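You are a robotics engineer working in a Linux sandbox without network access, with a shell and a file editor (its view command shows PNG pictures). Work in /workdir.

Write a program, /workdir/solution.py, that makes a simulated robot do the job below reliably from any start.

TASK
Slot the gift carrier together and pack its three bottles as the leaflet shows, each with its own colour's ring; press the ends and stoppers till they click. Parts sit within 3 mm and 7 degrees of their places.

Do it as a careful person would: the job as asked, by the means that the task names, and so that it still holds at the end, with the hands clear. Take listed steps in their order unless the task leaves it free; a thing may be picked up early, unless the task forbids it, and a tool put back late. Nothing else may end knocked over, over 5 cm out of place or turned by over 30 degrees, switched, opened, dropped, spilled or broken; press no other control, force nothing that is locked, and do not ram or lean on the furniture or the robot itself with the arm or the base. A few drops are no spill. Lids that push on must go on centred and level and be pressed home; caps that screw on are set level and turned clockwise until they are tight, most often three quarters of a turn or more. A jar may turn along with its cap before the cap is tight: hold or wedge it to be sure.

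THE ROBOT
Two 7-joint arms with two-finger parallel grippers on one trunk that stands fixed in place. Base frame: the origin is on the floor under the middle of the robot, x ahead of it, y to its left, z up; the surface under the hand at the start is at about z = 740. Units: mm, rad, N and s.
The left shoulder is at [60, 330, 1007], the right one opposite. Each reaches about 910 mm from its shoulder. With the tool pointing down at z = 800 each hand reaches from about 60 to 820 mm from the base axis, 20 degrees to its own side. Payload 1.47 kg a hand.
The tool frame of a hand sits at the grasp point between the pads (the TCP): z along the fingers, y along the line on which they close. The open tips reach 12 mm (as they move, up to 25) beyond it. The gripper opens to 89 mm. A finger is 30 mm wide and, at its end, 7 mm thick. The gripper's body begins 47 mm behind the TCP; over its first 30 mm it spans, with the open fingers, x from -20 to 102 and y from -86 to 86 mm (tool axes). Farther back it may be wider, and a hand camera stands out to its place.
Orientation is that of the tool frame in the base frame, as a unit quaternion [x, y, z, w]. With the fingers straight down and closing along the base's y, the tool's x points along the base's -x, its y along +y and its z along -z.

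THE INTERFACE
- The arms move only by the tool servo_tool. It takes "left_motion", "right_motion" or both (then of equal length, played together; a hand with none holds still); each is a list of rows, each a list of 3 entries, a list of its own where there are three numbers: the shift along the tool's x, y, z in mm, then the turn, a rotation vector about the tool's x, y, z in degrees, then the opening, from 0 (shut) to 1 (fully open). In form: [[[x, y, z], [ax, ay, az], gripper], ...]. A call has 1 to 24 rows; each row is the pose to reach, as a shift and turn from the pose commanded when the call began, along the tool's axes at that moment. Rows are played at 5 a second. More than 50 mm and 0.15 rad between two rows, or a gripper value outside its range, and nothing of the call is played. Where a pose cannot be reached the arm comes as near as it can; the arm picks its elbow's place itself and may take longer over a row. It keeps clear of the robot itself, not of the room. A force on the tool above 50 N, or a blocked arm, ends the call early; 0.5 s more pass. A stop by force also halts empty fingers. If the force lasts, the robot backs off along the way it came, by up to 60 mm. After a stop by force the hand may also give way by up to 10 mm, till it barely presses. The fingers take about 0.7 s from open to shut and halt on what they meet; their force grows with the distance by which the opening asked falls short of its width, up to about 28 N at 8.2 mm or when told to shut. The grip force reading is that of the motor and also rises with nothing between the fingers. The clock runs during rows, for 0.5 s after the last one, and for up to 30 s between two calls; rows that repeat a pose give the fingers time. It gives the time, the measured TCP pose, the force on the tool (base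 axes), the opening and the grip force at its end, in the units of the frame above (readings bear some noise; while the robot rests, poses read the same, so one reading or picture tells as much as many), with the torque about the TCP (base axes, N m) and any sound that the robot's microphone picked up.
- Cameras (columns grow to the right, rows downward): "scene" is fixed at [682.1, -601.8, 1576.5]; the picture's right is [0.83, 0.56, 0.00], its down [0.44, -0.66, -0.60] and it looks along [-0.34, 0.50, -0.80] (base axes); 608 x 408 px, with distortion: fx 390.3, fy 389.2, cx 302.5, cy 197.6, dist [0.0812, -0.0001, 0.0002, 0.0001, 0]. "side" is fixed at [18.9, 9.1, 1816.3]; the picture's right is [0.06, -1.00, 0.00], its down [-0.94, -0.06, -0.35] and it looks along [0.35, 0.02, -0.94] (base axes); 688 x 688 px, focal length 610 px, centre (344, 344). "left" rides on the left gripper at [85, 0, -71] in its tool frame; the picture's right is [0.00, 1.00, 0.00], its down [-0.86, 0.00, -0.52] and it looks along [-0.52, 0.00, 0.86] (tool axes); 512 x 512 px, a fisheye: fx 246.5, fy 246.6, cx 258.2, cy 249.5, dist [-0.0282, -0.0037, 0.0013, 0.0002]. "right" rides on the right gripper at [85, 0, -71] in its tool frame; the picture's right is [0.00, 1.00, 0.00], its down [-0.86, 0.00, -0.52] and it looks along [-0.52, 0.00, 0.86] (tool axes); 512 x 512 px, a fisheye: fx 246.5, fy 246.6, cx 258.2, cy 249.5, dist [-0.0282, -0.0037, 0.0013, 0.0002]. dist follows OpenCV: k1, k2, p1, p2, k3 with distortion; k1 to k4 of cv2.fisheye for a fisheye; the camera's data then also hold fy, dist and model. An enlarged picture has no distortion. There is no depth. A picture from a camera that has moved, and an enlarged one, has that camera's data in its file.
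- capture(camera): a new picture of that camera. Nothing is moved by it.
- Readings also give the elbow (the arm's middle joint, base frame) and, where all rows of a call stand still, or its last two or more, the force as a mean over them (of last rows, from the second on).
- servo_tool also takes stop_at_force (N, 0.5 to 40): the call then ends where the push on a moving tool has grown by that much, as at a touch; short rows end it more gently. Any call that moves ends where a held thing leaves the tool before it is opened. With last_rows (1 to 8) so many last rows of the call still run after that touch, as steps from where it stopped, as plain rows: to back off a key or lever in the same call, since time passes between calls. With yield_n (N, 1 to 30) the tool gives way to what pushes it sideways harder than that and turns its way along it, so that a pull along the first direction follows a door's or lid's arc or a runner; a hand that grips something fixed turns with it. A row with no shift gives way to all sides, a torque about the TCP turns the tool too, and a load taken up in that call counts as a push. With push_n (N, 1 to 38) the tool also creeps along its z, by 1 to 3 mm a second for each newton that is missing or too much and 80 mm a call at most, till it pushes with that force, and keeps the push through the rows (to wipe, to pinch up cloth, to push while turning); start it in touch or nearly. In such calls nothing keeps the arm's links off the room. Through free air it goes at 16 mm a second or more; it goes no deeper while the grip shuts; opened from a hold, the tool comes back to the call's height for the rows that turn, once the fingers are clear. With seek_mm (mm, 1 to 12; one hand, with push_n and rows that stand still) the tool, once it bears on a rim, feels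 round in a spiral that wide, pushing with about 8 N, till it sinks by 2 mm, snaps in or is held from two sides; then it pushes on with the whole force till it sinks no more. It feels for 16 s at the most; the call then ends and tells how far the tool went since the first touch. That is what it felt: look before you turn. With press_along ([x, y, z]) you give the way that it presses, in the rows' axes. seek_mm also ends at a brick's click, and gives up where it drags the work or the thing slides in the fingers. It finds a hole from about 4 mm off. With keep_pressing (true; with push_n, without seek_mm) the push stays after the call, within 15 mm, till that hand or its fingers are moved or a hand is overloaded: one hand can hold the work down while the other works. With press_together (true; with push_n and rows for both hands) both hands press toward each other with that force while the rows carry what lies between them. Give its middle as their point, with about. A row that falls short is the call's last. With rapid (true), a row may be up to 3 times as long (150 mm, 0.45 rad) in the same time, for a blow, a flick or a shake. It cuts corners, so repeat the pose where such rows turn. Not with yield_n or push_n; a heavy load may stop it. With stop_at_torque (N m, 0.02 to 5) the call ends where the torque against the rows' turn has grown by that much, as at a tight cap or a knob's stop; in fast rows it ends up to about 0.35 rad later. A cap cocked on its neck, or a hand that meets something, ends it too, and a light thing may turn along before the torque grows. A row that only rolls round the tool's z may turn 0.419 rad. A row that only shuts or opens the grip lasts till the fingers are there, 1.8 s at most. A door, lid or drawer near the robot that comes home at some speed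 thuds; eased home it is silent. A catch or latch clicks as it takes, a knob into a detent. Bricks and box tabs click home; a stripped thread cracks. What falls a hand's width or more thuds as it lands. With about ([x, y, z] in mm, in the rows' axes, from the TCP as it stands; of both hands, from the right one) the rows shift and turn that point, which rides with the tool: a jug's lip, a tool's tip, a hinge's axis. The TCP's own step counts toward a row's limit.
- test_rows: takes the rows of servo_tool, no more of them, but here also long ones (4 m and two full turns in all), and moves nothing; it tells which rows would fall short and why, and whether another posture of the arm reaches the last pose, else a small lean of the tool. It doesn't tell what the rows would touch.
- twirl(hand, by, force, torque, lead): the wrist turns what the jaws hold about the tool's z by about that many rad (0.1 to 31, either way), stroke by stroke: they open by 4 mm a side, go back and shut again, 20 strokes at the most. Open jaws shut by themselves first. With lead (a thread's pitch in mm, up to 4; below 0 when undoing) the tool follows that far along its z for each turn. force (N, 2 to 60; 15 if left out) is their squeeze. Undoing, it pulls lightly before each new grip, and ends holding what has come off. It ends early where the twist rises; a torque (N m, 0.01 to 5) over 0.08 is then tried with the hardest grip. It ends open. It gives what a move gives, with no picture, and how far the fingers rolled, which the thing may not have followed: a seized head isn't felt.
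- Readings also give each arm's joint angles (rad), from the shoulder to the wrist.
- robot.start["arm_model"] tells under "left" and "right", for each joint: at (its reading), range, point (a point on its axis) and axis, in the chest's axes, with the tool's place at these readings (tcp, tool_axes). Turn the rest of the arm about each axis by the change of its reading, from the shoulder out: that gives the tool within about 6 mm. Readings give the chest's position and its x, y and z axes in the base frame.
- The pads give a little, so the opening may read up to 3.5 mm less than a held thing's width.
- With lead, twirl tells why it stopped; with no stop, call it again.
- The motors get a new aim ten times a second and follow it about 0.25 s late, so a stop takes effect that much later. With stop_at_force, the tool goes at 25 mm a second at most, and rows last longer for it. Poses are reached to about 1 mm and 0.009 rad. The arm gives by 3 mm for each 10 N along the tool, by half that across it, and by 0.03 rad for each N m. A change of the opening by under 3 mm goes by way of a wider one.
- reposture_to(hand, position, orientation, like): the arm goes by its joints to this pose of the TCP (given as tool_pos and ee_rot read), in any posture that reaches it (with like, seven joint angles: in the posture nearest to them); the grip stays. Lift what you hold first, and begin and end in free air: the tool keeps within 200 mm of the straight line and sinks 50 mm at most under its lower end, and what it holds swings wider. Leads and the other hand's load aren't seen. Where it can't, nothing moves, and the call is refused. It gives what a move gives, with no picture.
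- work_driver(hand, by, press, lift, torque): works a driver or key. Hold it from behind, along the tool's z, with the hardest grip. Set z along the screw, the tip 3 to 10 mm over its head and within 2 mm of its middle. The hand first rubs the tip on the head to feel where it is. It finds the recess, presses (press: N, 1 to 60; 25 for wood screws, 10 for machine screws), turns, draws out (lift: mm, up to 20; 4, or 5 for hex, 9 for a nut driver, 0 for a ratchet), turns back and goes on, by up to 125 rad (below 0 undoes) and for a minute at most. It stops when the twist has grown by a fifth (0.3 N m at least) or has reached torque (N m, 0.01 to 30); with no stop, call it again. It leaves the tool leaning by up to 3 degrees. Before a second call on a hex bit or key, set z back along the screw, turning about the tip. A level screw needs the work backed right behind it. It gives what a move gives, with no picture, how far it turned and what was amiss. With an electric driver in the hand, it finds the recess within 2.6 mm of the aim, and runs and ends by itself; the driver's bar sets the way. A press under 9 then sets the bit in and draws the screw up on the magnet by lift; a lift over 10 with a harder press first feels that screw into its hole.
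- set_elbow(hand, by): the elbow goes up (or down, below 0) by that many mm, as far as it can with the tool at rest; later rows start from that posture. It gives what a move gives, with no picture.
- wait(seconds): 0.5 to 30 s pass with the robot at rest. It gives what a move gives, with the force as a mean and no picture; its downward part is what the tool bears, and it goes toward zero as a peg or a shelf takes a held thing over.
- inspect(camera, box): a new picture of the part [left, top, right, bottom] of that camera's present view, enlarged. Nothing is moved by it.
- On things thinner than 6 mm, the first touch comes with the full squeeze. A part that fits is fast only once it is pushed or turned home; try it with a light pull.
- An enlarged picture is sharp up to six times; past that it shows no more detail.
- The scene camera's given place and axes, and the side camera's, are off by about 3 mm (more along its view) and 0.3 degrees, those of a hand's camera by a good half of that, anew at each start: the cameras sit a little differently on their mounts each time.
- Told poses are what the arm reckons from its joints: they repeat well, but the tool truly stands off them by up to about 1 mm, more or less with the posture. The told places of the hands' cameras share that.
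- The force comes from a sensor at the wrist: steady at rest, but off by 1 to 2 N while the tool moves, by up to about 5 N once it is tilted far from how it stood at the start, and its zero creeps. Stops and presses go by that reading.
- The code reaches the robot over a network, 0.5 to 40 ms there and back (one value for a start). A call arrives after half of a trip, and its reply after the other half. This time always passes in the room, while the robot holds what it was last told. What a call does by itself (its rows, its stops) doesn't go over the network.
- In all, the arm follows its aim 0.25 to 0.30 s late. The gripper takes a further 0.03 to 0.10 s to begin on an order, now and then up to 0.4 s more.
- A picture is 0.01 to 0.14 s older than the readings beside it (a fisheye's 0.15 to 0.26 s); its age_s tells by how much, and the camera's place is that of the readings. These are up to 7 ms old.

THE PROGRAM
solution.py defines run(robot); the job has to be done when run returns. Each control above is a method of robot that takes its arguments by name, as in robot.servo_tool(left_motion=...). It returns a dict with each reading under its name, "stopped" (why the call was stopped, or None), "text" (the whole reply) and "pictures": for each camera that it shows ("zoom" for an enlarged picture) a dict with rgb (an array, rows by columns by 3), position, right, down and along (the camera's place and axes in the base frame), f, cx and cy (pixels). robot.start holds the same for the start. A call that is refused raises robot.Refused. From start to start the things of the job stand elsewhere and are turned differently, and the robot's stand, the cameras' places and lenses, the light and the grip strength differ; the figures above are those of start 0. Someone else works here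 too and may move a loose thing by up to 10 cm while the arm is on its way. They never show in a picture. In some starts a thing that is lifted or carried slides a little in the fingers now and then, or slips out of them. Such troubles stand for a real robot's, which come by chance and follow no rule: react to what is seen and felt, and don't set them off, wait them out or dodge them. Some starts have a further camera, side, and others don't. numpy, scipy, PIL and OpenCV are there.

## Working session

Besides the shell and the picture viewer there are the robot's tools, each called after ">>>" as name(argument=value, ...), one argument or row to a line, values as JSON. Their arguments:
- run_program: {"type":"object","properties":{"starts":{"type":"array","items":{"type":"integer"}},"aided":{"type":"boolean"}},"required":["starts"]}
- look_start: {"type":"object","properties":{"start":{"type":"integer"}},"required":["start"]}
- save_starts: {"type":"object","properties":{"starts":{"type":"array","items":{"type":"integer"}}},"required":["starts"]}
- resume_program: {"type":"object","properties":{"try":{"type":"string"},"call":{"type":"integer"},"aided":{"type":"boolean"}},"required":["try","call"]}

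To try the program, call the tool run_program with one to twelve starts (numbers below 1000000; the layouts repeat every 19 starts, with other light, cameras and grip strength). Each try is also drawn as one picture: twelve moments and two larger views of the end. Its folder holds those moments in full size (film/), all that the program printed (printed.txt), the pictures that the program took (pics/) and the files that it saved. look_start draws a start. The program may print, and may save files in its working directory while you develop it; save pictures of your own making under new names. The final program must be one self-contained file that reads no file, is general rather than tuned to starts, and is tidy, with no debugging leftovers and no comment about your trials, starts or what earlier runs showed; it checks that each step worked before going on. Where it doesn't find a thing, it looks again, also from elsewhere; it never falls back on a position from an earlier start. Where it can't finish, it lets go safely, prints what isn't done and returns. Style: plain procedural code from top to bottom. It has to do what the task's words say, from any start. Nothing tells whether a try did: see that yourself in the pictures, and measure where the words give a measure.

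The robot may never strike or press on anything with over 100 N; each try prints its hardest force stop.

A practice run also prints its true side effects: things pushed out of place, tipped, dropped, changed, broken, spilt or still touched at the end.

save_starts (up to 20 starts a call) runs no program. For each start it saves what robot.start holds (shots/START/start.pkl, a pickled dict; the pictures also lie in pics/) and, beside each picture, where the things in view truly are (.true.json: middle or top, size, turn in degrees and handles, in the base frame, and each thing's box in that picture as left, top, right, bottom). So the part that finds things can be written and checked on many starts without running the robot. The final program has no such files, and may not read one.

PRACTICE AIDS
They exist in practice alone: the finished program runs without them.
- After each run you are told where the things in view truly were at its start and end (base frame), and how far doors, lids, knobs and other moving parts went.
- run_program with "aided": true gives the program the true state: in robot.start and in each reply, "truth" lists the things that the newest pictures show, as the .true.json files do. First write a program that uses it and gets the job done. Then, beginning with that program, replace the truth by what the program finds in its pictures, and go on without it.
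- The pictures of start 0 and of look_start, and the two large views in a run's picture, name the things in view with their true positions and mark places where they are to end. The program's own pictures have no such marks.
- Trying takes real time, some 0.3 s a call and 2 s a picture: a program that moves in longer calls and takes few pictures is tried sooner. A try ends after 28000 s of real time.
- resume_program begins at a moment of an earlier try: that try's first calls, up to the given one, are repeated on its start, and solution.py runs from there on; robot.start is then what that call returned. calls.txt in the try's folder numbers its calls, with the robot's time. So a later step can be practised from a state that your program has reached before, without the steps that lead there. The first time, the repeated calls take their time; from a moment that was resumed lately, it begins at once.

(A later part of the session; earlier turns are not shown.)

```bash
cd /workdir && cat src/e_move.py src/f_work.py
```

```text
# ---------------------------------------------------------------- moving
# The cell is a dict of all that is known: the robot, its last reply, the things and each hand's state.

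WIDEST = 88.8


def call(cell, control, **arguments):
    reply = getattr(cell["robot"], control)(**arguments)
    cell["reply"].update(reply)
    return reply


def tool_pose(cell, hand):
    pose = shift(*cell["reply"][hand + "_tool_pos"])
    pose[:3, :3] = Rotation.from_quat(cell["reply"][hand + "_ee_rot"]).as_matrix()
    return pose


def grip_width(cell, hand):
    return cell["reply"][hand + "_grip_width"]


def holds_width(cell, hand, width):
    return -3.8 < grip_width(cell, hand) - width < 2.5


def still_held(cell, hand):
    return holds_width(cell, hand, cell["held"][hand]["width"])


def follow_hand(cell, hand):
    held = cell["held"][hand]
    if held:
        held["pose"] = tool_pose(cell, hand) @ inverse(held["grip"])


def play(cell, hand, poses, **limits):
    """Sends the poses as rows; True if the tool got to the last one."""
    opening = float(np.clip(cell["opening"][hand] / WIDEST, 0, 1))
    for first in range(0, len(poses), 24):
        back, batch = inverse(cell["aim"][hand]), poses[first:first + 24]
        rows = [[six[:3].tolist(), six[3:].tolist(), opening] for six in (untwist(back @ pose) for pose in batch)]
        reply = call(cell, "servo_tool", **{hand + "_motion": rows}, **limits)
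        cell["clicked"] |= "snap" in reply["text"] or "click" in reply["text"]
        follow_hand(cell, hand)
        lag = untwist(inverse(batch[-1]) @ tool_pose(cell, hand))
        logcall(cell, hand, rows, limits, lag)  #dev
        if reply["stopped"] or "push_n" in limits or np.linalg.norm(lag[:3]) > 12 or np.linalg.norm(lag[3:]) > 4:
            cell["aim"][hand] = tool_pose(cell, hand)
            return False
        at_rest = first + 24 >= len(poses) and not limits
        cell["aim"][hand] = batch[-1] @ twist(0.25 * at_rest * lag)
    return True


def along_path(start, waypoints, stride):
    """Evenly spaced poses from the start through the waypoints."""
    corners = [start] + list(waypoints)
    steps = [untwist(inverse(first) @ second) for first, second in zip(corners, corners[1:])]
    marks = np.cumsum([0] + [max(np.linalg.norm(step[:3]) / stride, np.linalg.norm(step[3:]) / 7.5, 1e-6)
                             for step in steps])
    poses = []
    for mark in np.linspace(0, marks[-1], int(marks[-1]) + 2)[1:]:
        index = min(np.searchsorted(marks, mark), len(steps)) - 1
        poses.append(corners[index] @ twist(steps[index] * (mark - marks[index]) / (marks[index + 1] - marks[index])))
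    return poses


def move(cell, hand, *waypoints, stride=25.0, rest=1, **limits):
    poses = along_path(cell["aim"][hand], waypoints, stride)
    return play(cell, hand, poses + poses[-1:] * rest, **limits)


def set_fingers(cell, hand, opening):
    cell["opening"][hand] = opening
    play(cell, hand, [cell["aim"][hand]] * 4)


def riding_points(cell, hand):
    held = cell["held"][hand]
    if held:
        return loaded_points(held)
    return hand_points(round(grip_width(cell, hand) / 10) * 10.0, round(cell["opening"][hand] / 10) * 10.0)[::2]


def raise_elbow(cell, hand):
    sag = arm_joints(hand, tool_pose(cell, hand))[1][2] - cell["reply"][hand + "_elbow"][2]
    if sag > 15:
        call(cell, "set_elbow", hand=hand, by=float(sag))
        log('   elbow', hand, round(sag), cell["reply"][hand + "_elbow"])  #dev


def fly(cell, hand, goal, descend=True):
    """Takes the hand up, over everything and down to the goal; True if it got there."""
    maps = room_maps(cell)
    for _ in range(2):
        roll = OUTWARD[hand] * np.degrees(cell["reply"][hand + "_joint angles"][6])
        poses = route(maps, hand, cell["aim"][hand], goal, riding_points(cell, hand), roll)
        if not poses:
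            log('   NO ROUTE', hand, goal[:3, 3])  #dev
            return False
        rise = along_path(cell["aim"][hand], poses[:1], 35.0)
        if poses[0][2, 3] > cell["aim"][hand][2, 3] + 3:
            rise += rise[-1:]
        over = along_path(poses[0], poses[1:], 40.0)
        there = poses[-1][2, 3] < goal[2, 3] + 5
        if play(cell, hand, rise + over + [goal if there else poses[-1]] * 2):
            raise_elbow(cell, hand)
            return there or not descend or move(cell, hand, goal, rest=2)
        if cell["held"][hand] and not still_held(cell, hand):
            break
        raise_elbow(cell, hand)
    return False


def park(cell, hand):
    aside = min(cell["table"][3] - 215, 430) if hand == "left" else -450
    if not cell["parked"][hand]:
        cell["parked"][hand] = fly(cell, hand, tool_over((340, aside, 1130), 0))


def travel(cell, hand, goal, descend=True):
    park(cell, HANDS[hand == "left"])
    cell["parked"][hand] = False
    return fly(cell, hand, goal, descend)


# ---------------------------------------------------------------- looking

MOUNT = shift(85, 0, -71.2) @ turn(y=-31.17) @ turn(z=90)
WIDE_BOX = [116, 110, 396, 390]


def view_of(cell, hand, picture):
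    tool = tool_pose(cell, hand)
    view = {"rgb": picture["rgb"].astype(np.float32), "hand": hand, "tool": tool, "pose": tool @ cell["mount"][hand],
            "focal": np.array([picture["f"], picture.get("fy", picture["f"])]), "table": cell["tint"].get(hand),
            "centre": np.array([picture["cx"], picture["cy"]]), "dist": picture.get("dist", [0, 0]),
            "model": picture.get("model"), "clear": np.ones(picture["rgb"].shape[:2], bool)}
    keepview(view, grip_width(cell, hand))  #dev
    gripper = np.delete(hand_solids(grip_width(cell, hand)), [3, 4, 5], 0)
    return mask_out(view, gripper, tool, 0.3 if hand in cell["trued"] else 2.5)


def look(cell, hand, points=None):
    """An enlarged picture from the hand's camera: of the points, or else of all before it."""
    box_ = WIDE_BOX
    if points is not None:
        lens = dict(cell["lens"][hand], pose=tool_pose(cell, hand) @ cell["mount"][hand])
        pixels = np.clip(project(lens, points), 60, 450)
        middle, half = (pixels.min(0) + pixels.max(0)) / 2, np.clip(np.ptp(pixels, axis=0).max() / 2 + 10, 45, 150)
        middle = np.clip(middle, 60 + half, 450 - half)
        box_ = [int(value) for value in (*(middle - half), *(middle + half))]
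    return view_of(cell, hand, call(cell, "inspect", camera=hand, box=box_)["pictures"]["zoom"])


def around(point, radius):
    return point + radius * np.r_[np.eye(3)[:2], -np.eye(3)[:2]]


def outline_of(thing):
    return carry(thing["pose"], LOADS[thing["kind"]])


def look_down_at(cell, x, y, heading=0.0):
    hand = "left" if y > 0 else "right"
    camera = tool_over((0, 0, 0), heading, 31)
    goal = shift(*(np.array([max(x, 420), y, 1210]) - carry(camera, MOUNT[:3, 3]))) @ camera
    while arm_joints(hand, goal)[2] < 30 and goal[0, 3] > 440:
        goal = shift(-15, 0.02 * (SHOULDER[hand][1] - y)) @ goal
    cell["opening"][hand] = WIDEST
    return [look(cell, hand)] if travel(cell, hand, goal) else []


def true_camera(cell, hand, floor):
    """Finds how the camera really sits on the hand, from pictures of the floor taken all round."""
    offset = (floor["pose"][:3, 3] - SHOULDER[hand]) * [1, 1, 0]
    spot = SHOULDER[hand] + unit(offset) * min(np.linalg.norm(offset), 600)
    maps, views, cell["opening"][hand] = room_maps(cell), [], WIDEST
    for roll in (115, 0, -115):
        high = tool_over((*spot[:2], 1060), bearing_from(hand, spot) + roll)
        low = at_height(high, max(830, height_needed(maps, hand, high, hand_points(WIDEST))))
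        if travel(cell, hand, high):
            views.append(look(cell, hand, outline_of(floor)))
            if low[2, 3] < 1010 and move(cell, hand, low, stride=40.0, rest=2):
                views.append(look(cell, hand, outline_of(floor)))
    if len(views) > 2:
        others = [thing for thing in cell["things"] if thing is not floor]
        seen = dict(floor, base=TABLE)
        measure([seen], views, others, (4, 4, 0.5, 0.1, 0.1, 1.5))
        cell["mount"][hand] = true_mount(cell["mount"][hand], views, [seen], others)
        cell["trued"].append(hand)
        log('  mount', hand, untwist(inverse(MOUNT) @ cell["mount"][hand]), at(seen), [round(v["tool"][2, 3]) for v in views])  #dev
    return views


def search_table(cell, views, only=None, lost=False):
    """Finds what is missing in the views, and looks from further places while anything still is."""
    near, _, right, left = cell["table"]
    for depth, heading, columns in ((None, 0, 0), (280, 0, 4), (130, 35, 5), (420, -35, 5)):
        for y in np.linspace(left - 270, right + 190, columns):
            views += look_down_at(cell, near + depth, y, heading)
        views[:] = [dict(view, pose=view["tool"] @ cell["mount"][view["hand"]]) for view in views]
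        if views:
            find_things(views, cell["table"], cell["things"], only, lost or columns > 0)
        if not [lack for lack in missing_from(cell["things"]) if only in (None, lack[0])]:
            return True
    return False


def survey(cell):
    """Learns where the table and the things are, and how the cameras sit."""
    wide = []
    for hand in HANDS:
        move(cell, hand, at_height(cell["aim"][hand], max(cell["aim"][hand][2, 3], 1060)))
    for hand in HANDS:
        fly(cell, hand, tool_over((400, OUTWARD[hand] * 215, 1105), 0, 31))
        wide.append(view_of(cell, hand, call(cell, "capture", camera=hand)["pictures"][hand]))
        cell["lens"][hand] = wide[-1]
        wide[-1]["table"] = cell["tint"][hand] = table_colour(wide[-1:])
    near, _, right, left = cell["table"] = table_extent(wide)
    log('table', cell["table"], cell["tint"])  #dev
    views = []
    columns = np.linspace(left - 290, right + 210, 4)
    for column, depth in ((0, 120), (0, 380), (1, 380), (1, 120), (3, 120), (3, 380), (2, 380), (2, 120)):
        views += look_down_at(cell, near + depth, columns[column])
    for hand in HANDS:
        own = [view for view in views + wide if view["hand"] == hand]
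        cell["tint"][hand] = table_colour(own)
        for view in own:
            view["table"] = cell["tint"][hand]
    find_things(views, cell["table"], cell["things"])
    if not missing_from(cell["things"]) or search_table(cell, views, "floor"):
        tall = [lack for lack in missing_from(cell["things"]) if lack[0] in ("end", "bottle")]
        cell["unseen"] = 965.0 if tall else 800.0
        for hand in HANDS[::-1]:
            views += true_camera(cell, hand, of_kind(cell["things"], "floor")[0])
    cell["things"], cell["unseen"] = of_kind(cell["things"], "leaflet"), 965.0
    complete = search_table(cell, views)
    cell["unseen"] = TABLE
    log('world', [(t["kind"], at(t)) for t in cell["things"] if t["kind"] not in ROUND])  #dev
    return complete


def new_cell(robot):
    cell = {"robot": robot, "reply": dict(robot.start), "things": [], "unseen": 1000.0, "clicked": False, "trued": [],
            "lens": {}, "tint": {}, "mount": dict.fromkeys(HANDS, MOUNT), "held": dict.fromkeys(HANDS),
            "opening": dict.fromkeys(HANDS, 0.0), "parked": dict.fromkeys(HANDS, False),
            "steps": carrier_steps(), "rearranged": True, "clearings": 0}
    cell["aim"] = {hand: tool_pose(cell, hand) for hand in HANDS}
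    cell["table"] = np.array([200.0, 890.0, -750.0, max(530.0, cell["aim"]["left"][1, 3] + 125)])
    return cell


# ---------------------------------------------------------------- keeping track

def built_parts(cell):
    return of_kind(cell["things"], "floor") + [thing for thing in cell["things"] if thing["state"] == "set"]


def forget(cell, thing):
    cell["things"][:] = [other for other in cell["things"] if other is not thing]


def sighted(cell, group, views, spread, least=0.6, frame=None):
    """Measures the group, if the views show it near where it is believed to be."""
    before = [thing["pose"] for thing in group]
    met = measure(group, views, cell["things"], spread, frame)
    share = max(colour_share(thing, views, cell["things"]) for thing in group)
    log(f'   see v{views[-1]["n"]}', group[0]["kind"], len(group), f'met {met:.2f} share {share:.2f}', at(group[0]), untwist(inverse(before[0]) @ group[0]["pose"]).round(1), told(cell, group[0]))  #dev
    shot(cell, views[-1])  #dev
    if met > least and share > 0.3:
        return True
    for thing, pose in zip(group, before):
        thing["pose"] = pose
    return False


def sight_thing(cell, thing, views, spread, least=0.6):
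    """Measures a single thing; one that has fallen, leans or is held up may be askew as well."""
    kind = thing["kind"]
    if fallen(thing) or thing["pose"][2, 2] < 0.998:
        rolling = 1 + 3 * (kind in ("peg", "stopper")) * np.eye(6)[5]
        return sighted(cell, [thing], views, spread * ASKEW * rolling, least - 0.15, shift(*middle_of(thing)[0]))
    askew = 1.0 if thing["state"] == "shown" else 0.1
    turning = askew, askew + 0.2 * (kind == "bar"), 0.05 if kind in ROUND else spread / 2
    return sighted(cell, [thing], views, (spread, spread, 1.0, *turning), least)


def in_sight(cell, thing, views):
    shown = sum(len(edge_samples(thing, view, cell["things"])) for view in views)
    return shown > max(40, 0.25 * len(SHAPES[thing["kind"]]["edges"]))


def find_again(cell, thing, guesses=()):
    """Looks for a thing that is not where it was, and for any near it that have gone too; True if all are found."""
    x, y, _ = middle_of(thing)[0]
    forget(cell, thing)
    cell["unseen"] = 900.0
    views = look_down_at(cell, x + 30, y + 70) + look_down_at(cell, x + 30, y - 70)
    for other in [other for other in cell["things"] if other["kind"] in GRIPS and other["state"] == "loose"]:
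        if np.linalg.norm(middle_of(other)[0][:2] - [x, y]) < 170 and in_sight(cell, other, views):
            if not sight_thing(cell, other, views, 2.5, 0.4):
                forget(cell, other)
    for guess in (new_thing(thing["kind"], thing["colour"], pose) for pose in guesses):
        if in_sight(cell, guess, views) and sighted(cell, [guess], views, (1.5, 1.5, 2.5, 0.3, 0.3, 0.6), 0.7):
            cell["things"].append(guess)
            break
    found = search_table(cell, views, lost=True)
    cell.update(unseen=TABLE, rearranged=True)
    return found


def find_carrier(cell):
    """Looks for the floor, and what stands on it, round about where it was; gives the views if it is found."""
    parts = built_parts(cell)
    before, others = parts[0]["pose"], [thing for thing in cell["things"] if thing["state"] == "loose"]
    x, y, _ = before[:3, 3]
    cell["unseen"] = 965.0
    views = look_down_at(cell, x + 30, y + 90) + look_down_at(cell, x + 30, y - 90)
    cell["unseen"] = TABLE
    places = search(views, "floor", "dark", [x - 140, x + 140, y - 140, y + 140], [TABLE], np.arange(0, 180, 3), 6)
    trials = []
    for pose in [before] + [pose for _, pose in places]:
        pose = standing(*pose[:3, 3], yaw_of(before) + wrap(yaw_of(pose) - yaw_of(before), 180))
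        group = [dict(part, pose=pose @ inverse(before) @ part["pose"]) for part in parts]
        rest = [thing for thing in others if thing is not parts[0]]
        trials.append((measure(group, views, rest + group, (4, 4, 0.5, 0.1, 0.1, 2)), group))
    met, group = max(trials, key=lambda trial: trial[0])
    log('  CARRIER', np.array([t[0] for t in trials]), at(group[0]))  #dev
    if met > 0.45:
        cell["rearranged"] |= np.linalg.norm((group[0]["pose"] - before)[:2, 3]) > 6
        for part, seen in zip(parts, group):
            part["pose"] = seen["pose"]
    return views if met > 0.45 else []


def sight_carrier(cell, view, spread):
    parts = built_parts(cell)
    floor = parts[0]["pose"]
    levelled = standing(*floor[:2, 3], (floor[2, 3] + TABLE) / 2, yaw_of(floor)) @ inverse(floor)
    for part in parts:
        part["pose"] = levelled @ part["pose"]
    return sighted(cell, parts, [view], (spread, spread, 0.5, 0.1, 0.1, spread / 2), 0.45)


def seen_in_seat(cell, part, views):
    """False if the views show the part's seat, but not the part in it."""
    pose = part["pose"]
    there = not in_sight(cell, part, views) or sighted(cell, [part], views, (0.6, 0.6, 0.6, 0.2, 0.2, 0.2), 0.3)
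    part["pose"] = pose
    return there


# How far a held thing may have sunk; its spread sideways, downward and in its swing; how likely that is.
SLIDES = ((0, 0.6, 0.6, 0.4, 0.05), (7, 0.6, 5.0, 3.0, 0.0), (19, 0.6, 5.0, 3.0, -0.02), (-7, 1.0, 4.0, 3.0, -0.03),
          (0, 3.0, 3.0, 5.0, -0.02))


def sight_held(cell, hand, view):
    """Measures how the held thing sits in the fingers; it may have slid or swung between them."""
    thing, trials = cell["held"][hand], []
    frame = view["tool"] @ shift(z=10)
    for sunk, aside, down, swing, bonus in SLIDES:
        thing["pose"] = shift(z=-sunk) @ view["tool"] @ inverse(thing["grip"])
        met = measure([thing], [view], cell["things"], (aside, 0.3, down, 0.3, swing, 0.3), frame)
        trials.append((met + bonus, thing["pose"]))
    met, pose = max(trials, key=lambda trial: trial[0])
    log(f'   held v{view["n"]}', thing["kind"], np.array([t[0] for t in trials]), untwist(inverse(frame) @ pose @ thing["grip"] @ shift(z=10)).round(1), told(cell, dict(thing, pose=pose)))  #dev
    if met > 0.4:
        thing["grip"] = inverse(pose) @ view["tool"]
    follow_hand(cell, hand)
    shot(cell, view)  #dev


# ---------------------------------------------------------------- taking and letting go

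def height_over_tips(thing, tool, width):
    tips = carry(tool, [(x, 0, finger_reach(width)) for x in (-8, 8)])
    return outline_of(thing)[:, 2].max() - tips[:, 2].min()


def let_go(cell, hand, state, aside=np.zeros(3)):
    """Opens the fingers a little and draws them up off the thing."""
    thing = cell["held"][hand]
    cell["held"][hand], thing["state"] = None, state
    set_fingers(cell, hand, thing["width"] + (5.5 if thing["kind"] == "divider" else 7))
    clear = shift(z=height_over_tips(thing, cell["aim"][hand], thing["width"]) + 14) @ cell["aim"][hand]
    move(cell, hand, clear, clear, shift(*aside) @ clear, stride=12.0, rest=0)


def grasp(cell, thing, plan):
    """Looks at the thing twice on the way down and shuts the fingers on it; True if it is between them."""
    hand, width, hold = plan["hand"], plan["width"], turn(z=plan["turn"]) @ plan["grip"]
    above = shift(*up_of(thing) * (height_over_tips(thing, thing["pose"] @ hold, width) + 16))
    cell["opening"][hand] = plan["opening"]
    if not travel(cell, hand, above @ thing["pose"] @ hold, descend=False):
        return False
    views, there = [], True
    for radius, spread in ((100, 2.5), (35 if thing["kind"] in ROUND else 60, 1.2)):
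        if there and (not views or move(cell, hand, above @ thing["pose"] @ hold, rest=2)):
            spot = carry(thing["pose"] @ hold, (0, 0, finger_reach(width)))
            ends = [spot + above[:3, 3], [*spot[:2], outline_of(thing)[:, 2].min()]]
            views.append(look(cell, hand, np.r_[around(spot, radius), ends]))
            there = sight_thing(cell, thing, views, spread)
    if there and len(views) == 2:
        settle(thing, cell["things"], 0.5)
        goal = thing["pose"] @ hold
        if move(cell, hand, above @ goal, goal, stride=8.0, stop_at_force=7):
            set_fingers(cell, hand, 0.0)
            if holds_width(cell, hand, width):
                slack = untwist(inverse(goal) @ tool_pose(cell, hand)) * [1, 0, 1, 0, 1, 0]
                cell["held"][hand] = thing
                thing.update(state="held", width=width, grip=plan["grip"] @ twist(slack),
                             rested=thing["pose"] @ turn(z=plan["turn"]))
                return True
        set_fingers(cell, hand, plan["opening"])
        move(cell, hand, above @ goal)
    if thing["state"] == "loose":
        find_again(cell, thing)
    return False


def hand_over(cell, thing, plan):
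    """The helper takes the fallen thing from above and shows it upright; True once the other hand has it."""
    first, helper, taken = plan["helper"], plan["helper"]["hand"], False
    if not (pick(cell, thing, first) and fly(cell, helper, first["ready"])):
        return False
    if move(cell, helper, first["shown"], rest=3) and still_held(cell, helper):
        in_the_way, rested = new_thing("hand", None, tool_pose(cell, helper)), thing["rested"]
        cell["things"].append(in_the_way)
        thing["state"], cell["parked"][helper] = "shown", True
        taken = grasp(cell, thing, plan)
        if taken:
            cell["held"][helper] = None
            set_fingers(cell, helper, first["width"] + 9)
            move(cell, helper, cell["aim"][helper] @ shift(z=-70), stride=12.0)
        else:
            park(cell, plan["hand"])
        forget(cell, in_the_way)
        thing.update(state="held", rested=rested)
        cell["parked"][helper] = False
    move(cell, helper, first["ready"])
    if taken:
        park(cell, helper)
    return taken and still_held(cell, plan["hand"])


def pick(cell, thing, plan):
    """Takes the thing up as planned; True if the plan's hand holds it."""
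    if "helper" in plan:
        return hand_over(cell, thing, plan)
    if not grasp(cell, thing, plan):
        return False
    move(cell, plan["hand"], shift(*28 * up_of(thing)) @ cell["aim"][plan["hand"]], stride=5.0, stop_at_force=20)
    devheld(cell, plan["hand"])  #dev
    return still_held(cell, plan["hand"])


# ---------------------------------------------------------------- fitting parts
# For each kind: how far above its seat it meets a rim, the force that seats it, and its mouth.
# A mouth is the play along and across it, the force that counts as a touch, and the depth that shows it is in.

FITS = {"end": (11.0, 16.0, (1.8, 0.6, 4.0, 2.8)), "side": (50.0, 11.0, (2.2, 2.2, 7.0, 6.0)),
        "divider": (40.0, 10.0, (2.2, 2.2, 6.0, 6.0)), "bottle": (69.5, 8.0, (1.8, 1.8, 4.0, 7.0)),
        "ring": (42.0, 3.0, (1.8, 1.8, 3.0, 6.0)), "stopper": (12.0, 16.0, (1.3, 1.3, 4.0, 2.8)),
        "peg": (16.0, 4.0, (1.0, 1.0, 3.0, 2.8))}
CLICKING = ("end", "stopper")


def nudge(vector, point, pivot):
    """The motion that takes the point along by the vector: a shift, or a turn about the pivot."""
    if pivot is None:
        return shift(*vector)
    lever = point - pivot
    return shift(*pivot) @ turn(*np.degrees(np.cross(lever, vector) / (lever @ lever))) @ shift(*-pivot)


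def feel_in(cell, hand, touch, tip, axes, mouth, tries, pivot=None):
    """Tries the likeliest spots for an opening until the tip goes in.

    At the tool pose touch, the tip (tool frame) is believed to be at the opening's rim.
    The axes are two directions across the opening and the way in.
    """
    slack, (force, depth) = np.array(mouth[:2]), mouth[2:]
    offsets = np.stack(np.meshgrid(*[np.arange(-20, 21) / 4] * 2, indexing="ij"), -1)
    square = (offsets ** 2).sum(2)
    belief = np.exp(-square / 2 / 0.6 ** 2) + 0.04 * np.exp(-square / 2 / 1.8 ** 2)
    middle, early = carry(touch, tip), 0
    for _ in range(tries):
        wanted = offsets.reshape(-1, 2)[gaussian_filter(belief, slack * 3, mode="constant").argmax()]
        move(cell, hand, shift(*-3 * axes[2]) @ nudge(wanted @ axes[:2], middle, pivot) @ touch, stride=12.0)
        for _ in range(3):
            miss = wanted - axes[:2] @ (carry(tool_pose(cell, hand), tip) - middle)
            if (np.abs(miss) < np.maximum(0.3, slack * 0.4)).all():
                break
            move(cell, hand, nudge(miss @ axes[:2], middle, pivot) @ cell["aim"][hand])
        move(cell, hand, shift(*(depth + 5.2) * axes[2]) @ cell["aim"][hand], stride=2.0, stop_at_force=force)
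        reached = axes @ (carry(tool_pose(cell, hand), tip) - middle)
        log('   feel', wanted, reached)  #dev
        if reached[2] > depth or not still_held(cell, hand):
            return still_held(cell, hand)
        move(cell, hand, shift(*-(reached[2] + 3) * axes[2]) @ cell["aim"][hand], rest=0)
        early += reached[2] < -2.2
        if early > 1:
            break
        belief *= 1 - 0.9 * np.clip(0.5 + (slack - np.abs(offsets - reached[:2])) / 0.8, 0, 1).prod(2)
    return False


def coax(cell, hand, down, force):
    """Works a part that has caught further in, with a steady push and a little swaying and rocking."""
    aim = cell["aim"][hand]
    poses = [aim @ shift(force / 5 * np.sin(angle), force / 8 * np.cos(angle)) @ turn(y=1.5 * np.sin(angle / 2))
             for angle in np.arange(1, 17) * np.pi / 2]
    play(cell, hand, poses + [aim] * 3, push_n=force, press_along=(down @ aim[:3, :3]).tolist())


def height_over(thing, home):
    return home[:3, 2] @ (thing["pose"] - home)[:3, 3]


def press_home(cell, hand, home, drop):
    """Takes a part that has entered its seat the rest of the way, but for the drop; True once it is there."""
    thing, down = cell["held"][hand], -home[:3, 2]
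    kind, force = thing["kind"], FITS[thing["kind"]][1]
    way = height_over(thing, home) + (-drop if drop else 2.5 + force / 3)
    move(cell, hand, shift(*way * down) @ cell["aim"][hand], stride=4.0, stop_at_force=force)
    log('   home?', round(height_over(thing, home), 1), cell["clicked"])  #dev
    for force in (10, 14) if kind in ("side", "divider", "bottle") else ():
        if height_over(thing, home) > 2.5 and still_held(cell, hand):
            coax(cell, hand, down, force)
            log('   COAXED', round(height_over(thing, home), 1))  #dev
    return cell["clicked"] or height_over(thing, home) < (1.5 if kind in CLICKING else drop + 2.2 if drop else 9.0)


def fit_part(cell, hand, anchor, seat, drop):
    """Lowers the held part into its seat on the anchor; True once it is time to let go."""
    thing = cell["held"][hand]
    height, _, mouth = FITS[thing["kind"]]
    for lead in (0.0, 0.0, 1.4, -1.4):
        move(cell, hand, anchor["pose"] @ seat @ shift(z=height + 7) @ thing["grip"], stride=15.0, rest=2)
        rim = around(carry(anchor["pose"] @ seat, height * UP), 65 if anchor["kind"] == "floor" else 30)
        view = look(cell, hand, np.r_[rim, outline_of(thing)])
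        if not sight_carrier(cell, view, 1.0) and not sight_carrier(cell, look(cell, hand), 3.0):
            break
        if anchor["kind"] == "bottle":
            sighted(cell, [anchor], [view], (0.7, 0.7, 0.4, 0.5, 0.5, 0.05))
        if anchor["kind"] == "bar":
            sighted(cell, [anchor], [view], (1.0, 0.6, 0.5, 0.1, 0.2, 0.3))
        sight_held(cell, hand, view)
        home = anchor["pose"] @ seat
        tip, axes = inverse(thing["grip"])[:3, 3], (home[:3, :3] * [1, 1, -1]).T
        if feel_in(cell, hand, home @ shift(lead, 0, height) @ thing["grip"], tip, axes, mouth, 5):
            if press_home(cell, hand, home, drop):
                return True
            move(cell, hand, shift(z=4) @ cell["aim"][hand])
            way_out = shift(z=height + 7 - height_over(thing, home))
            if not move(cell, hand, way_out @ cell["aim"][hand], stride=4.0, stop_at_force=3) and still_held(cell, hand):
                log('   STUCK')  #dev
                press_home(cell, hand, home, drop)
                return True
        if not still_held(cell, hand):
            break
    return False


def thread_bar(cell, hand, home, tail):
    """Passes the held bar through the holes of both ends; True once it lies centred."""
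    bar = cell["held"][hand]
    axes = np.array([home[:3, 1], home[:3, 2], -tail * home[:3, 0]])
    tip = carry(inverse(bar["grip"]), (-120 * tail, 0, 6))
    first = home @ shift(219 * tail) @ bar["grip"]
    if not feel_in(cell, hand, first, tip, axes, (1.8, 0.7, 2.5, 2.8), 6, first[:3, 3]):
        return False
    hole = carry(home, (94.5 * tail, 0, 6))
    entered = tool_pose(cell, hand)
    level = shift(*(184 - axes[2] @ (entered - first)[:3, 3]) * axes[2]) @ entered
    if not move(cell, hand, level, stride=5.0, stop_at_force=4):
        return False
    if not feel_in(cell, hand, shift(*5 * axes[2]) @ level, tip, axes, (1.8, 0.7, 4.0, 2.8), 12, hole):
        return False
    for _ in range(3):
        to_go = axes[2] @ (home[:3, 3] - bar["pose"][:3, 3])
        log('   bar to go', round(to_go, 1))  #dev
        if abs(to_go) < 0.4:
            break
        move(cell, hand, shift(*to_go * axes[2]) @ cell["aim"][hand], stride=4.0, stop_at_force=5)
    return abs(axes[2] @ (home[:3, 3] - bar["pose"][:3, 3])) < 1.5


def fit_bar(cell, hand, seat):
    """Looks at the carrier and the held bar and threads it; draws it out again where that fails."""
    bar, floor = cell["held"][hand], of_kind(cell["things"], "floor")[0]
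    tail = np.sign(bar["grip"][0, 3])
    for _ in range(4):
        if not fly(cell, hand, floor["pose"] @ seat @ shift(60 * tail, 0, 50) @ bar["grip"]):
            break
        view = look(cell, hand)
        if not sight_carrier(cell, view, 2.5):
            break
        sight_held(cell, hand, view)
        home = floor["pose"] @ seat
        if not fly(cell, hand, home @ shift(234 * tail) @ bar["grip"]):
            break
        sight_held(cell, hand, look(cell, hand))
        if thread_bar(cell, hand, home, tail):
            return True
        way_out = (234 - tail * carry(inverse(home), bar["pose"][:3, 3])[0]) * tail * home[:3, 0]
        if not (still_held(cell, hand)
                and move(cell, hand, shift(*way_out) @ cell["aim"][hand], stride=5.0, stop_at_force=6)):
            break
    return False


def anchor_for(cell, kind, seat):
    """The part on which one of this kind is seated."""
    parts = of_kind(built_parts(cell), {"ring": "bottle", "stopper": "bottle", "peg": "bar"}.get(kind, "floor"))
    return min(parts, key=lambda part: abs(part["seat"][0, 3] - seat[0, 3]))
```

```bash
cd /workdir && cat src/g_job.py dev/hooks.py
```

```text
# ---------------------------------------------------------------- making room

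def put_down(cell, hand, seat):
    """Sets the held thing down at the seat, by touch, and looks whether it stays there; True if it is let go."""
    thing = cell["held"][hand]
    if not fly(cell, hand, shift(z=35) @ seat @ thing["grip"]):
        return False
    sight_held(cell, hand, look(cell, hand, outline_of(thing)))
    tip, axes = inverse(thing["grip"])[:3, 3], (turn(z=yaw_of(seat))[:3, :3] * [1, 1, -1]).T
    if not feel_in(cell, hand, shift(z=11) @ seat @ thing["grip"], tip, axes, (2.0, 0.6, 4.0, 2.8), 8):
        return False
    height = thing["pose"][2, 3] - seat[2, 3]
    move(cell, hand, shift(z=-height - 3) @ cell["aim"][hand], stride=1.0, stop_at_force=2.5)
    let_go(cell, hand, "loose")
    thing["pose"] = shift(*(thing["pose"] - seat)[:2, 3]) @ seat
    if not sight_thing(cell, thing, [look(cell, hand, outline_of(thing))], 2.0):
        find_again(cell, thing)
    return True


def free_hand(cell, hand, guesses=()):
    """Sets what the hand holds down where it was, or on a free spot; looks for it if it has slipped out."""
    thing = cell["held"][hand]
    if still_held(cell, hand):
        maps, fingers = room_maps(cell), hand_points(thing["width"] + 7)
        seats = [thing["rested"]] + free_spots(cell, thing, of_kind(cell["things"], "floor"))
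        seats = [seat for seat in seats if station_cost(maps, hand, shift(z=4) @ seat @ thing["grip"], fingers) < np.inf]
        for seat in seats[:4]:
            if still_held(cell, hand) and put_down(cell, hand, seat):
                return
    if not still_held(cell, hand):
        cell["held"][hand] = None
        move(cell, hand, shift(z=40) @ cell["aim"][hand], stride=8.0, stop_at_force=10)
        find_again(cell, thing, [thing["rested"], *guesses])


def set_aside(cell, thing, later=None, floors=()):
    """Moves a thing to a free spot, from which it can go to its place in the later world if one is given."""
    for spot in free_spots(cell, thing, list(floors) + of_kind(cell["things"], "floor")):
        plan = plan_move(cell, thing, {"pose": spot, "gate": 35 * spot[2, :3], "drops": [0.0]})
        if plan and later:
            moved = dict(thing, pose=spot)
            others = [other for other in later[0]["things"] if other.get("real", other) is not thing]
            plan = plan_move(dict(later[0], things=others + [moved]), moved, later[1]) and plan
        if plan:
            log('ASIDE', thing["kind"], at(thing), spot[:3, 3], brief(plan))  #dev
            return pick(cell, thing, plan) and put_down(cell, plan["hand"], plan["seat"])
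    return False


def free_ways(cell, thing, things, lengths):
    """Ways along the thing's axes on which it could slide among the things."""
    maps = room_maps(dict(cell, things=things), [thing])
    for length, angle in product(lengths, range(0, 360, 90)):
        way = turn(z=yaw_of(thing["pose"]) + angle)[:3, 0] * length
        if all(room_on_ground(cell, maps, thing["kind"], shift(*way * part) @ thing["pose"]) >= 0
               for part in spaced(0.15, 1, 6 / length)):
            yield way


def plan_push(cell, thing, way):
    """The hand that best pushes a flat thing along the way, its opening, and its pose behind the thing; or None."""
    maps, forward = room_maps(cell, [thing]), thing["pose"][:3, :3].T @ unit(way) * [1, 1, 0]
    behind = -forward * (np.abs(forward) @ SHAPES[thing["kind"]]["solids"][0, 3:6] + 23)
    opening, options = 50.0 * (thing["kind"] == "floor"), []
    for hand, heading, tilt in product(HANDS, (0, 180), (0, 14)):
        tool = tool_over(behind + (4 + tilt / 4) * UP, np.degrees(np.arctan2(forward[1], forward[0])) + heading, tilt)
        tool = tool @ shift(z=-finger_reach(opening))
        costs = [station_cost(maps, hand, shift(*way * part) @ thing["pose"] @ tool, hand_points(opening))
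                 for part in (0, 0.3, 0.7, 1.1)]
        options.append((max(costs) + TILTS[tilt], (hand, opening, tool)))
    cost, plan = min(options, key=lambda option: option[0])
    return plan if cost < np.inf else None


def push(cell, thing, way):
    """Pushes a flat thing along the table with the edges of the fingers; True if it is found after that."""
    hand, cell["opening"][hand], tool = plan_push(cell, thing, way)
    log('PUSH', thing["kind"], at(thing), way, hand)  #dev
    if not travel(cell, hand, shift(z=90) @ thing["pose"] @ tool):
        return False
    if sighted(cell, [thing], [look(cell, hand, outline_of(thing))], (2.5, 2.5, 1, 0.1, 0.1, 1.5)):
        start, high = thing["pose"] @ tool, shift(z=90)
        if move(cell, hand, shift(z=25) @ start, start, stride=8.0, stop_at_force=5):
            move(cell, hand, shift(*way + 7 * unit(way)) @ start, stride=4.0, stop_at_force=16)
            thing["pose"] = shift(*(cell["aim"][hand] - start)[:3, 3] * [1, 1, 0] - 7 * unit(way)) @ thing["pose"]
        back = shift(*-5 * unit(way)) @ cell["aim"][hand]
        move(cell, hand, back, back, high @ back, stride=8.0, rest=2)
        if sighted(cell, [thing], [look(cell, hand, outline_of(thing))], (5, 5, 0.5, 0.1, 0.1, 4)):
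            return True
    return find_carrier(cell) if thing["kind"] == "floor" else find_again(cell, thing)


def move_floor(cell):
    """Pushes the floor to where every part can be fitted, after clearing the way."""
    floor = of_kind(cell["things"], "floor")[0]
    fixed = [thing for thing in cell["things"] if thing["kind"] not in GRIPS]
    loose = [thing for thing in cell["things"] if thing["kind"] in GRIPS]
    options = []
    for way in free_ways(cell, floor, fixed, (30, 55, 90)):
        sweep = [dict(floor, pose=shift(*way * part) @ floor["pose"]) for part in (0.3, 0.65, 1)]
        blockers = [thing for thing in loose if min(distance_to_carrier(at_, outline_of(thing)) for at_ in sweep) < 12]
        options.append((np.linalg.norm(sweep[-1]["pose"][:2, 3] - [470, 20]) + 40 * len(blockers), way, sweep, blockers))
    for _, way, sweep, blockers in sorted(options, key=lambda option: option[0])[:6]:
        rest = [thing for thing in cell["things"] if not any(thing is other for other in blockers + [floor])]
        snags = rehearse(dict(cell, things=rest + sweep[-1:]))
        if (plan_push(dict(cell, things=rest), floor, way)
                and all(can_place(world, thing["kind"], place) for world, thing, place in snags)):
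            return set_aside(cell, blockers[0], floors=sweep) if blockers else push(cell, floor, way)
    return False


def make_room(cell):
    """Moves one thing that would be in the way later on, or out of reach by then; False if there is none."""
    floor = of_kind(cell["things"], "floor")[0]
    loose = sorted((thing for thing in cell["things"] if thing["kind"] in GRIPS and thing["state"] == "loose"),
                   key=lambda thing: distance_to_carrier(floor, outline_of(thing)))
    if loose and distance_to_carrier(floor, outline_of(loose[0])) < 1.5:
        set_aside(cell, loose[0])
        return True
    for world, thing, place in rehearse(cell):
        log('SNAG', thing["kind"], at(thing))  #dev
        if not can_place(world, thing["kind"], place):
            for blocker in loose[:4]:
                rest = [other for other in world["things"] if other["real"] is not blocker or other["state"] == "set"]
                if can_place(dict(world, things=rest), thing["kind"], place):
                    set_aside(cell, blocker)
                    return True
            return len(built_parts(cell)) == 1 and move_floor(cell)
        if not can_take(world, thing) and can_take(cell, thing["real"]):
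            set_aside(cell, thing["real"], (world, place))
            return True
    return False


def make_handy(cell, thing, place):
    """Brings a thing that cannot go to its place in one grip to where it can."""
    if thing["kind"] == "bar" and not fallen(thing) and not can_take(cell, thing):
        rest = [other for other in cell["things"] if other is not thing]
        for way in free_ways(cell, thing, rest, (40, 60, 85, 115)):
            short = dict(thing, pose=shift(*way - 8 * unit(way)) @ thing["pose"])
            if plan_push(cell, thing, way) and can_take(dict(cell, things=rest), short):
                return push(cell, thing, way)
        return False
    return set_aside(cell, thing, (cell, place))


# ---------------------------------------------------------------- the job

def bring_and_fit(cell, hand, plan, seat, gate):
    """Takes the held part to the carrier and fits it; seat and gate are poses on the floor."""
    thing, floor = cell["held"][hand], of_kind(cell["things"], "floor")[0]
    anchor = anchor_for(cell, thing["kind"], seat)
    if thing["kind"] == "bar":
        done = fit_bar(cell, hand, seat)
    else:
        done = (fly(cell, hand, floor["pose"] @ gate @ thing["grip"], descend=False)
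                and sight_carrier(cell, look(cell, hand, outline_of(floor)), 2.5)
                and move(cell, hand, floor["pose"] @ gate @ thing["grip"])
                and fit_part(cell, hand, anchor, inverse(anchor["seat"]) @ seat, plan["drop"]))
    if done:
        let_go(cell, hand, "set", floor["pose"][:3, :3] @ (gate - seat)[:3, 3] * [1, 1, 0] * (thing["kind"] != "bar"))
        thing.update(seat=seat, pose=anchor["pose"] @ inverse(anchor["seat"]) @ seat)
    return done


def stays_in_seat(cell, hand, part):
    """Looks at a part that has been let go; where it seems not to be in its seat, looks again from two sides."""
    move(cell, hand, shift(z=40) @ cell["aim"][hand], rest=2)
    view = look(cell, hand, np.r_[outline_of(part), around(middle_of(part)[0], 60)])
    log('   CHECK', in_sight(cell, part, [view]))  #dev
    if sight_carrier(cell, view, 1.0) and seen_in_seat(cell, part, [view]):
        return True
    return seen_in_seat(cell, part, find_carrier(cell))


def try_step(cell, kind, colour, seat):
    """Fetches a part of that kind and colour and fits it at its seat on the floor; True once it is there."""
    plan, thing = plan_step(cell, kind, colour, seat)
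    floor = of_kind(cell["things"], "floor")[0]
    if not plan:
        make_handy(cell, thing, place_on_carrier(cell["things"], kind, seat))
        return False
    log('STEP', colour, kind, seat[:2, 3], brief(plan), round(time.time() - T0))  #dev
    turned, gate = (inverse(floor["pose"]) @ plan[name] for name in ("seat", "gate"))
    hand, cell["clicked"] = plan["hand"], False
    if not pick(cell, thing, plan):
        return False
    if not bring_and_fit(cell, hand, plan, turned, gate):
        free_hand(cell, hand, [floor["pose"] @ turned])
    elif cell["clicked"] or stays_in_seat(cell, hand, thing):
        return True
    else:
        find_again(cell, thing)
    if not any(cell["held"].values()):
        find_carrier(cell)
    for other in of_kind(cell["things"], kind, colour):
        offset = outline_of(other) - outline_of(dict(other, pose=floor["pose"] @ turned))
        if other["state"] == "loose" and kind not in CLICKING and np.abs(offset).max() < 2.5:
            other.update(state="set", seat=turned)
            return True
    return False


def build(cell):
    """Works through the steps; gives up on one that fails again and again, or whose part is nowhere."""
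    failures = 0
    while cell["steps"] and failures < 8 and not any(cell["held"].values()):
        kind, colour, seat = cell["steps"][0]
        if not any(thing["state"] == "loose" for thing in of_kind(cell["things"], kind, colour)):
            failures += 4
            search_table(cell, [], kind, lost=True)
        elif cell["rearranged"]:
            cell["rearranged"] = cell["clearings"] < 12 and make_room(cell)
            cell["clearings"] += cell["rearranged"]
        elif try_step(cell, kind, colour, seat):
            failures, cell["steps"] = 0, cell["steps"][1:]
        else:
            failures += 1
        for hand in HANDS:
            if cell["held"][hand]:
                free_hand(cell, hand)


def faults_of_carrier(cell):
    """Looks the carrier over from two sides; gives the parts that are in sight but not in their places."""
    views = find_carrier(cell)
    return [part for part in built_parts(cell)[1:] if not views or not seen_in_seat(cell, part, views)]


def leave(cell):
    """Lowers whatever is still in a hand where it came from, lets go, and takes the hands away."""
    for hand in HANDS:
        thing = cell["held"][hand]
        if thing:
            fly(cell, hand, shift(*(thing["rested"] - thing["pose"])[:2, 3]) @ cell["aim"][hand], descend=False)
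            fall = outline_of(thing)[:, 2].min() - TABLE
            move(cell, hand, shift(z=-fall) @ cell["aim"][hand], stride=5.0, stop_at_force=3)
            let_go(cell, hand, "loose")
        park(cell, hand)


def run(robot):
    cell = new_cell(robot)
    try:
        survey(cell)
        for floor in of_kind(cell["things"], "floor"):
            floor["pose"] = floor["pose"] @ turn(z=180 * (floor["pose"][1, 0] < 0))
            build(cell)
        for part in [] if cell["steps"] else faults_of_carrier(cell):
            print("Not seen in its place:", name_of(part))
    except (robot.Refused, ValueError, IndexError) as trouble:
        print("Cannot go on:", trouble)
        import traceback; log('EXC', traceback.format_exc())  #dev
    if cell["steps"]:
        print("Not done:", ", ".join(name_of({"kind": kind, "colour": colour}) for kind, colour, _ in cell["steps"]))
    leave(cell)
    log('END', time.time() - T0)  #dev
import time, pickle
np.set_printoptions(suppress=True, precision=2, linewidth=250)
LOG = open('log.txt', 'w'); VIEWS = []; T0 = time.time(); NCALL = [0]
def log(*a): print(*a, file=LOG, flush=True)
def at(t):
    p = t['pose']; lean = np.degrees(np.arccos(min(1, p[2, 2])))
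    return f"({p[0,3]:.1f},{p[1,3]:.1f},{p[2,3]:.1f}" + ('' if t['kind'] in ROUND else f",{yaw_of(p):.1f}") + (f",L{lean:.1f})" if lean > .3 else ')')
def logcall(cell, h, rows, limits, lag):
    r = cell['reply']; x = [l[:110] for l in r['text'].split('\n') if l and not l.startswith(('left_', 'right_', 'chest', 'clock', 'left joints', 'right joints'))]
    log(f"    . {r['clock']:.0f} {h[0]} n{len(rows)}", *[f'{k[-5:]}={v}' for k, v in limits.items()], np.array(r[h + '_tool_pos']), 'lag', lag.round(1), 'F', np.array(r[h + '_force']), 'w', r[h + '_grip_width'], 'g', r[h + '_grip_force'], *(['!'] + x if x else []))
def keepview(v, w):
    VIEWS.append(dict({k: v[k] for k in ('hand', 'tool', 'pose', 'focal', 'centre', 'dist', 'model', 'table')}, w=w)); v['n'] = len(VIEWS) - 1
    pickle.dump(VIEWS, open('views.pkl', 'wb'))
def shot(cell, v, tag=''):
    VIEWS[v['n']]['things'] = [dict(t) for t in cell['things']]; VIEWS[v['n']]['tag'] = tag; VIEWS[v['n']]['table'] = v['table']
    pickle.dump(VIEWS, open('views.pkl', 'wb'))
def told(cell, t):
    L = [u for u in cell['reply'].get('truth', []) if u['name'].endswith(t['kind'])]
    if not L: return ''
    m = middle_of(t)[0]; u = min(L, key=lambda u: np.linalg.norm(m - u['centre']))
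    return 'err ' + str((m - u['centre']).round(1)) + (f" tilt {u['tilt']}" if u['tilt'] else '')
def devheld(cell, hand):
    t = cell['held'][hand]; look(cell, hand, outline_of(t)); e = told(cell, t)
    if e and abs(float(e.split('[')[1].split(']')[0].split()[2])) > 2.5: log('LIFTED', t['kind'], e, cell['reply'][hand + '_grip_force'])
def brief(p):
    g = p['grip']; s = f"{p['hand']} tilt {np.degrees(np.arctan2(g[0,2], -g[2,2])):.0f} at {carry(g, (0,0,finger_reach(p['width']))).round(0)} turn {p['turn']} open {p['opening']} drop {p.get('drop')} cost {p['cost']:.1f}"
    return s + (f" HELPER {brief(p['helper'])} shown {p['helper']['shown'][:3,3].round(0)}" if 'helper' in p else '')
_find_kind = find_kind; _new_cell = new_cell; CELL = []; FINDS = []
def new_cell(robot):
    CELL.append(_new_cell(robot)); return CELL[0]
def find_kind(views, kind, colour, area, things, count, lost):
    r = _find_kind(views, kind, colour, area, things, count, lost)
    if lost:
        c = CELL[0]; T = [u for u in c['reply'].get('truth', []) if u['name'].endswith(kind) and (kind != 'bottle' or colour in u['name'])]
        log('FOUND', kind, [at(t) + told(c, t) for t in r], 'truth', [(np.round(u['centre']).tolist(), u['yaw'], u['tilt']) for u in T])
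        FINDS.append(dict(views=[v['n'] for v in views], kind=kind, colour=colour, area=area, things=[dict(t) for t in things], count=count, truth=T, mount=dict(c['mount'])))
        pickle.dump(FINDS, open('finds.pkl', 'wb'))
    return r
```

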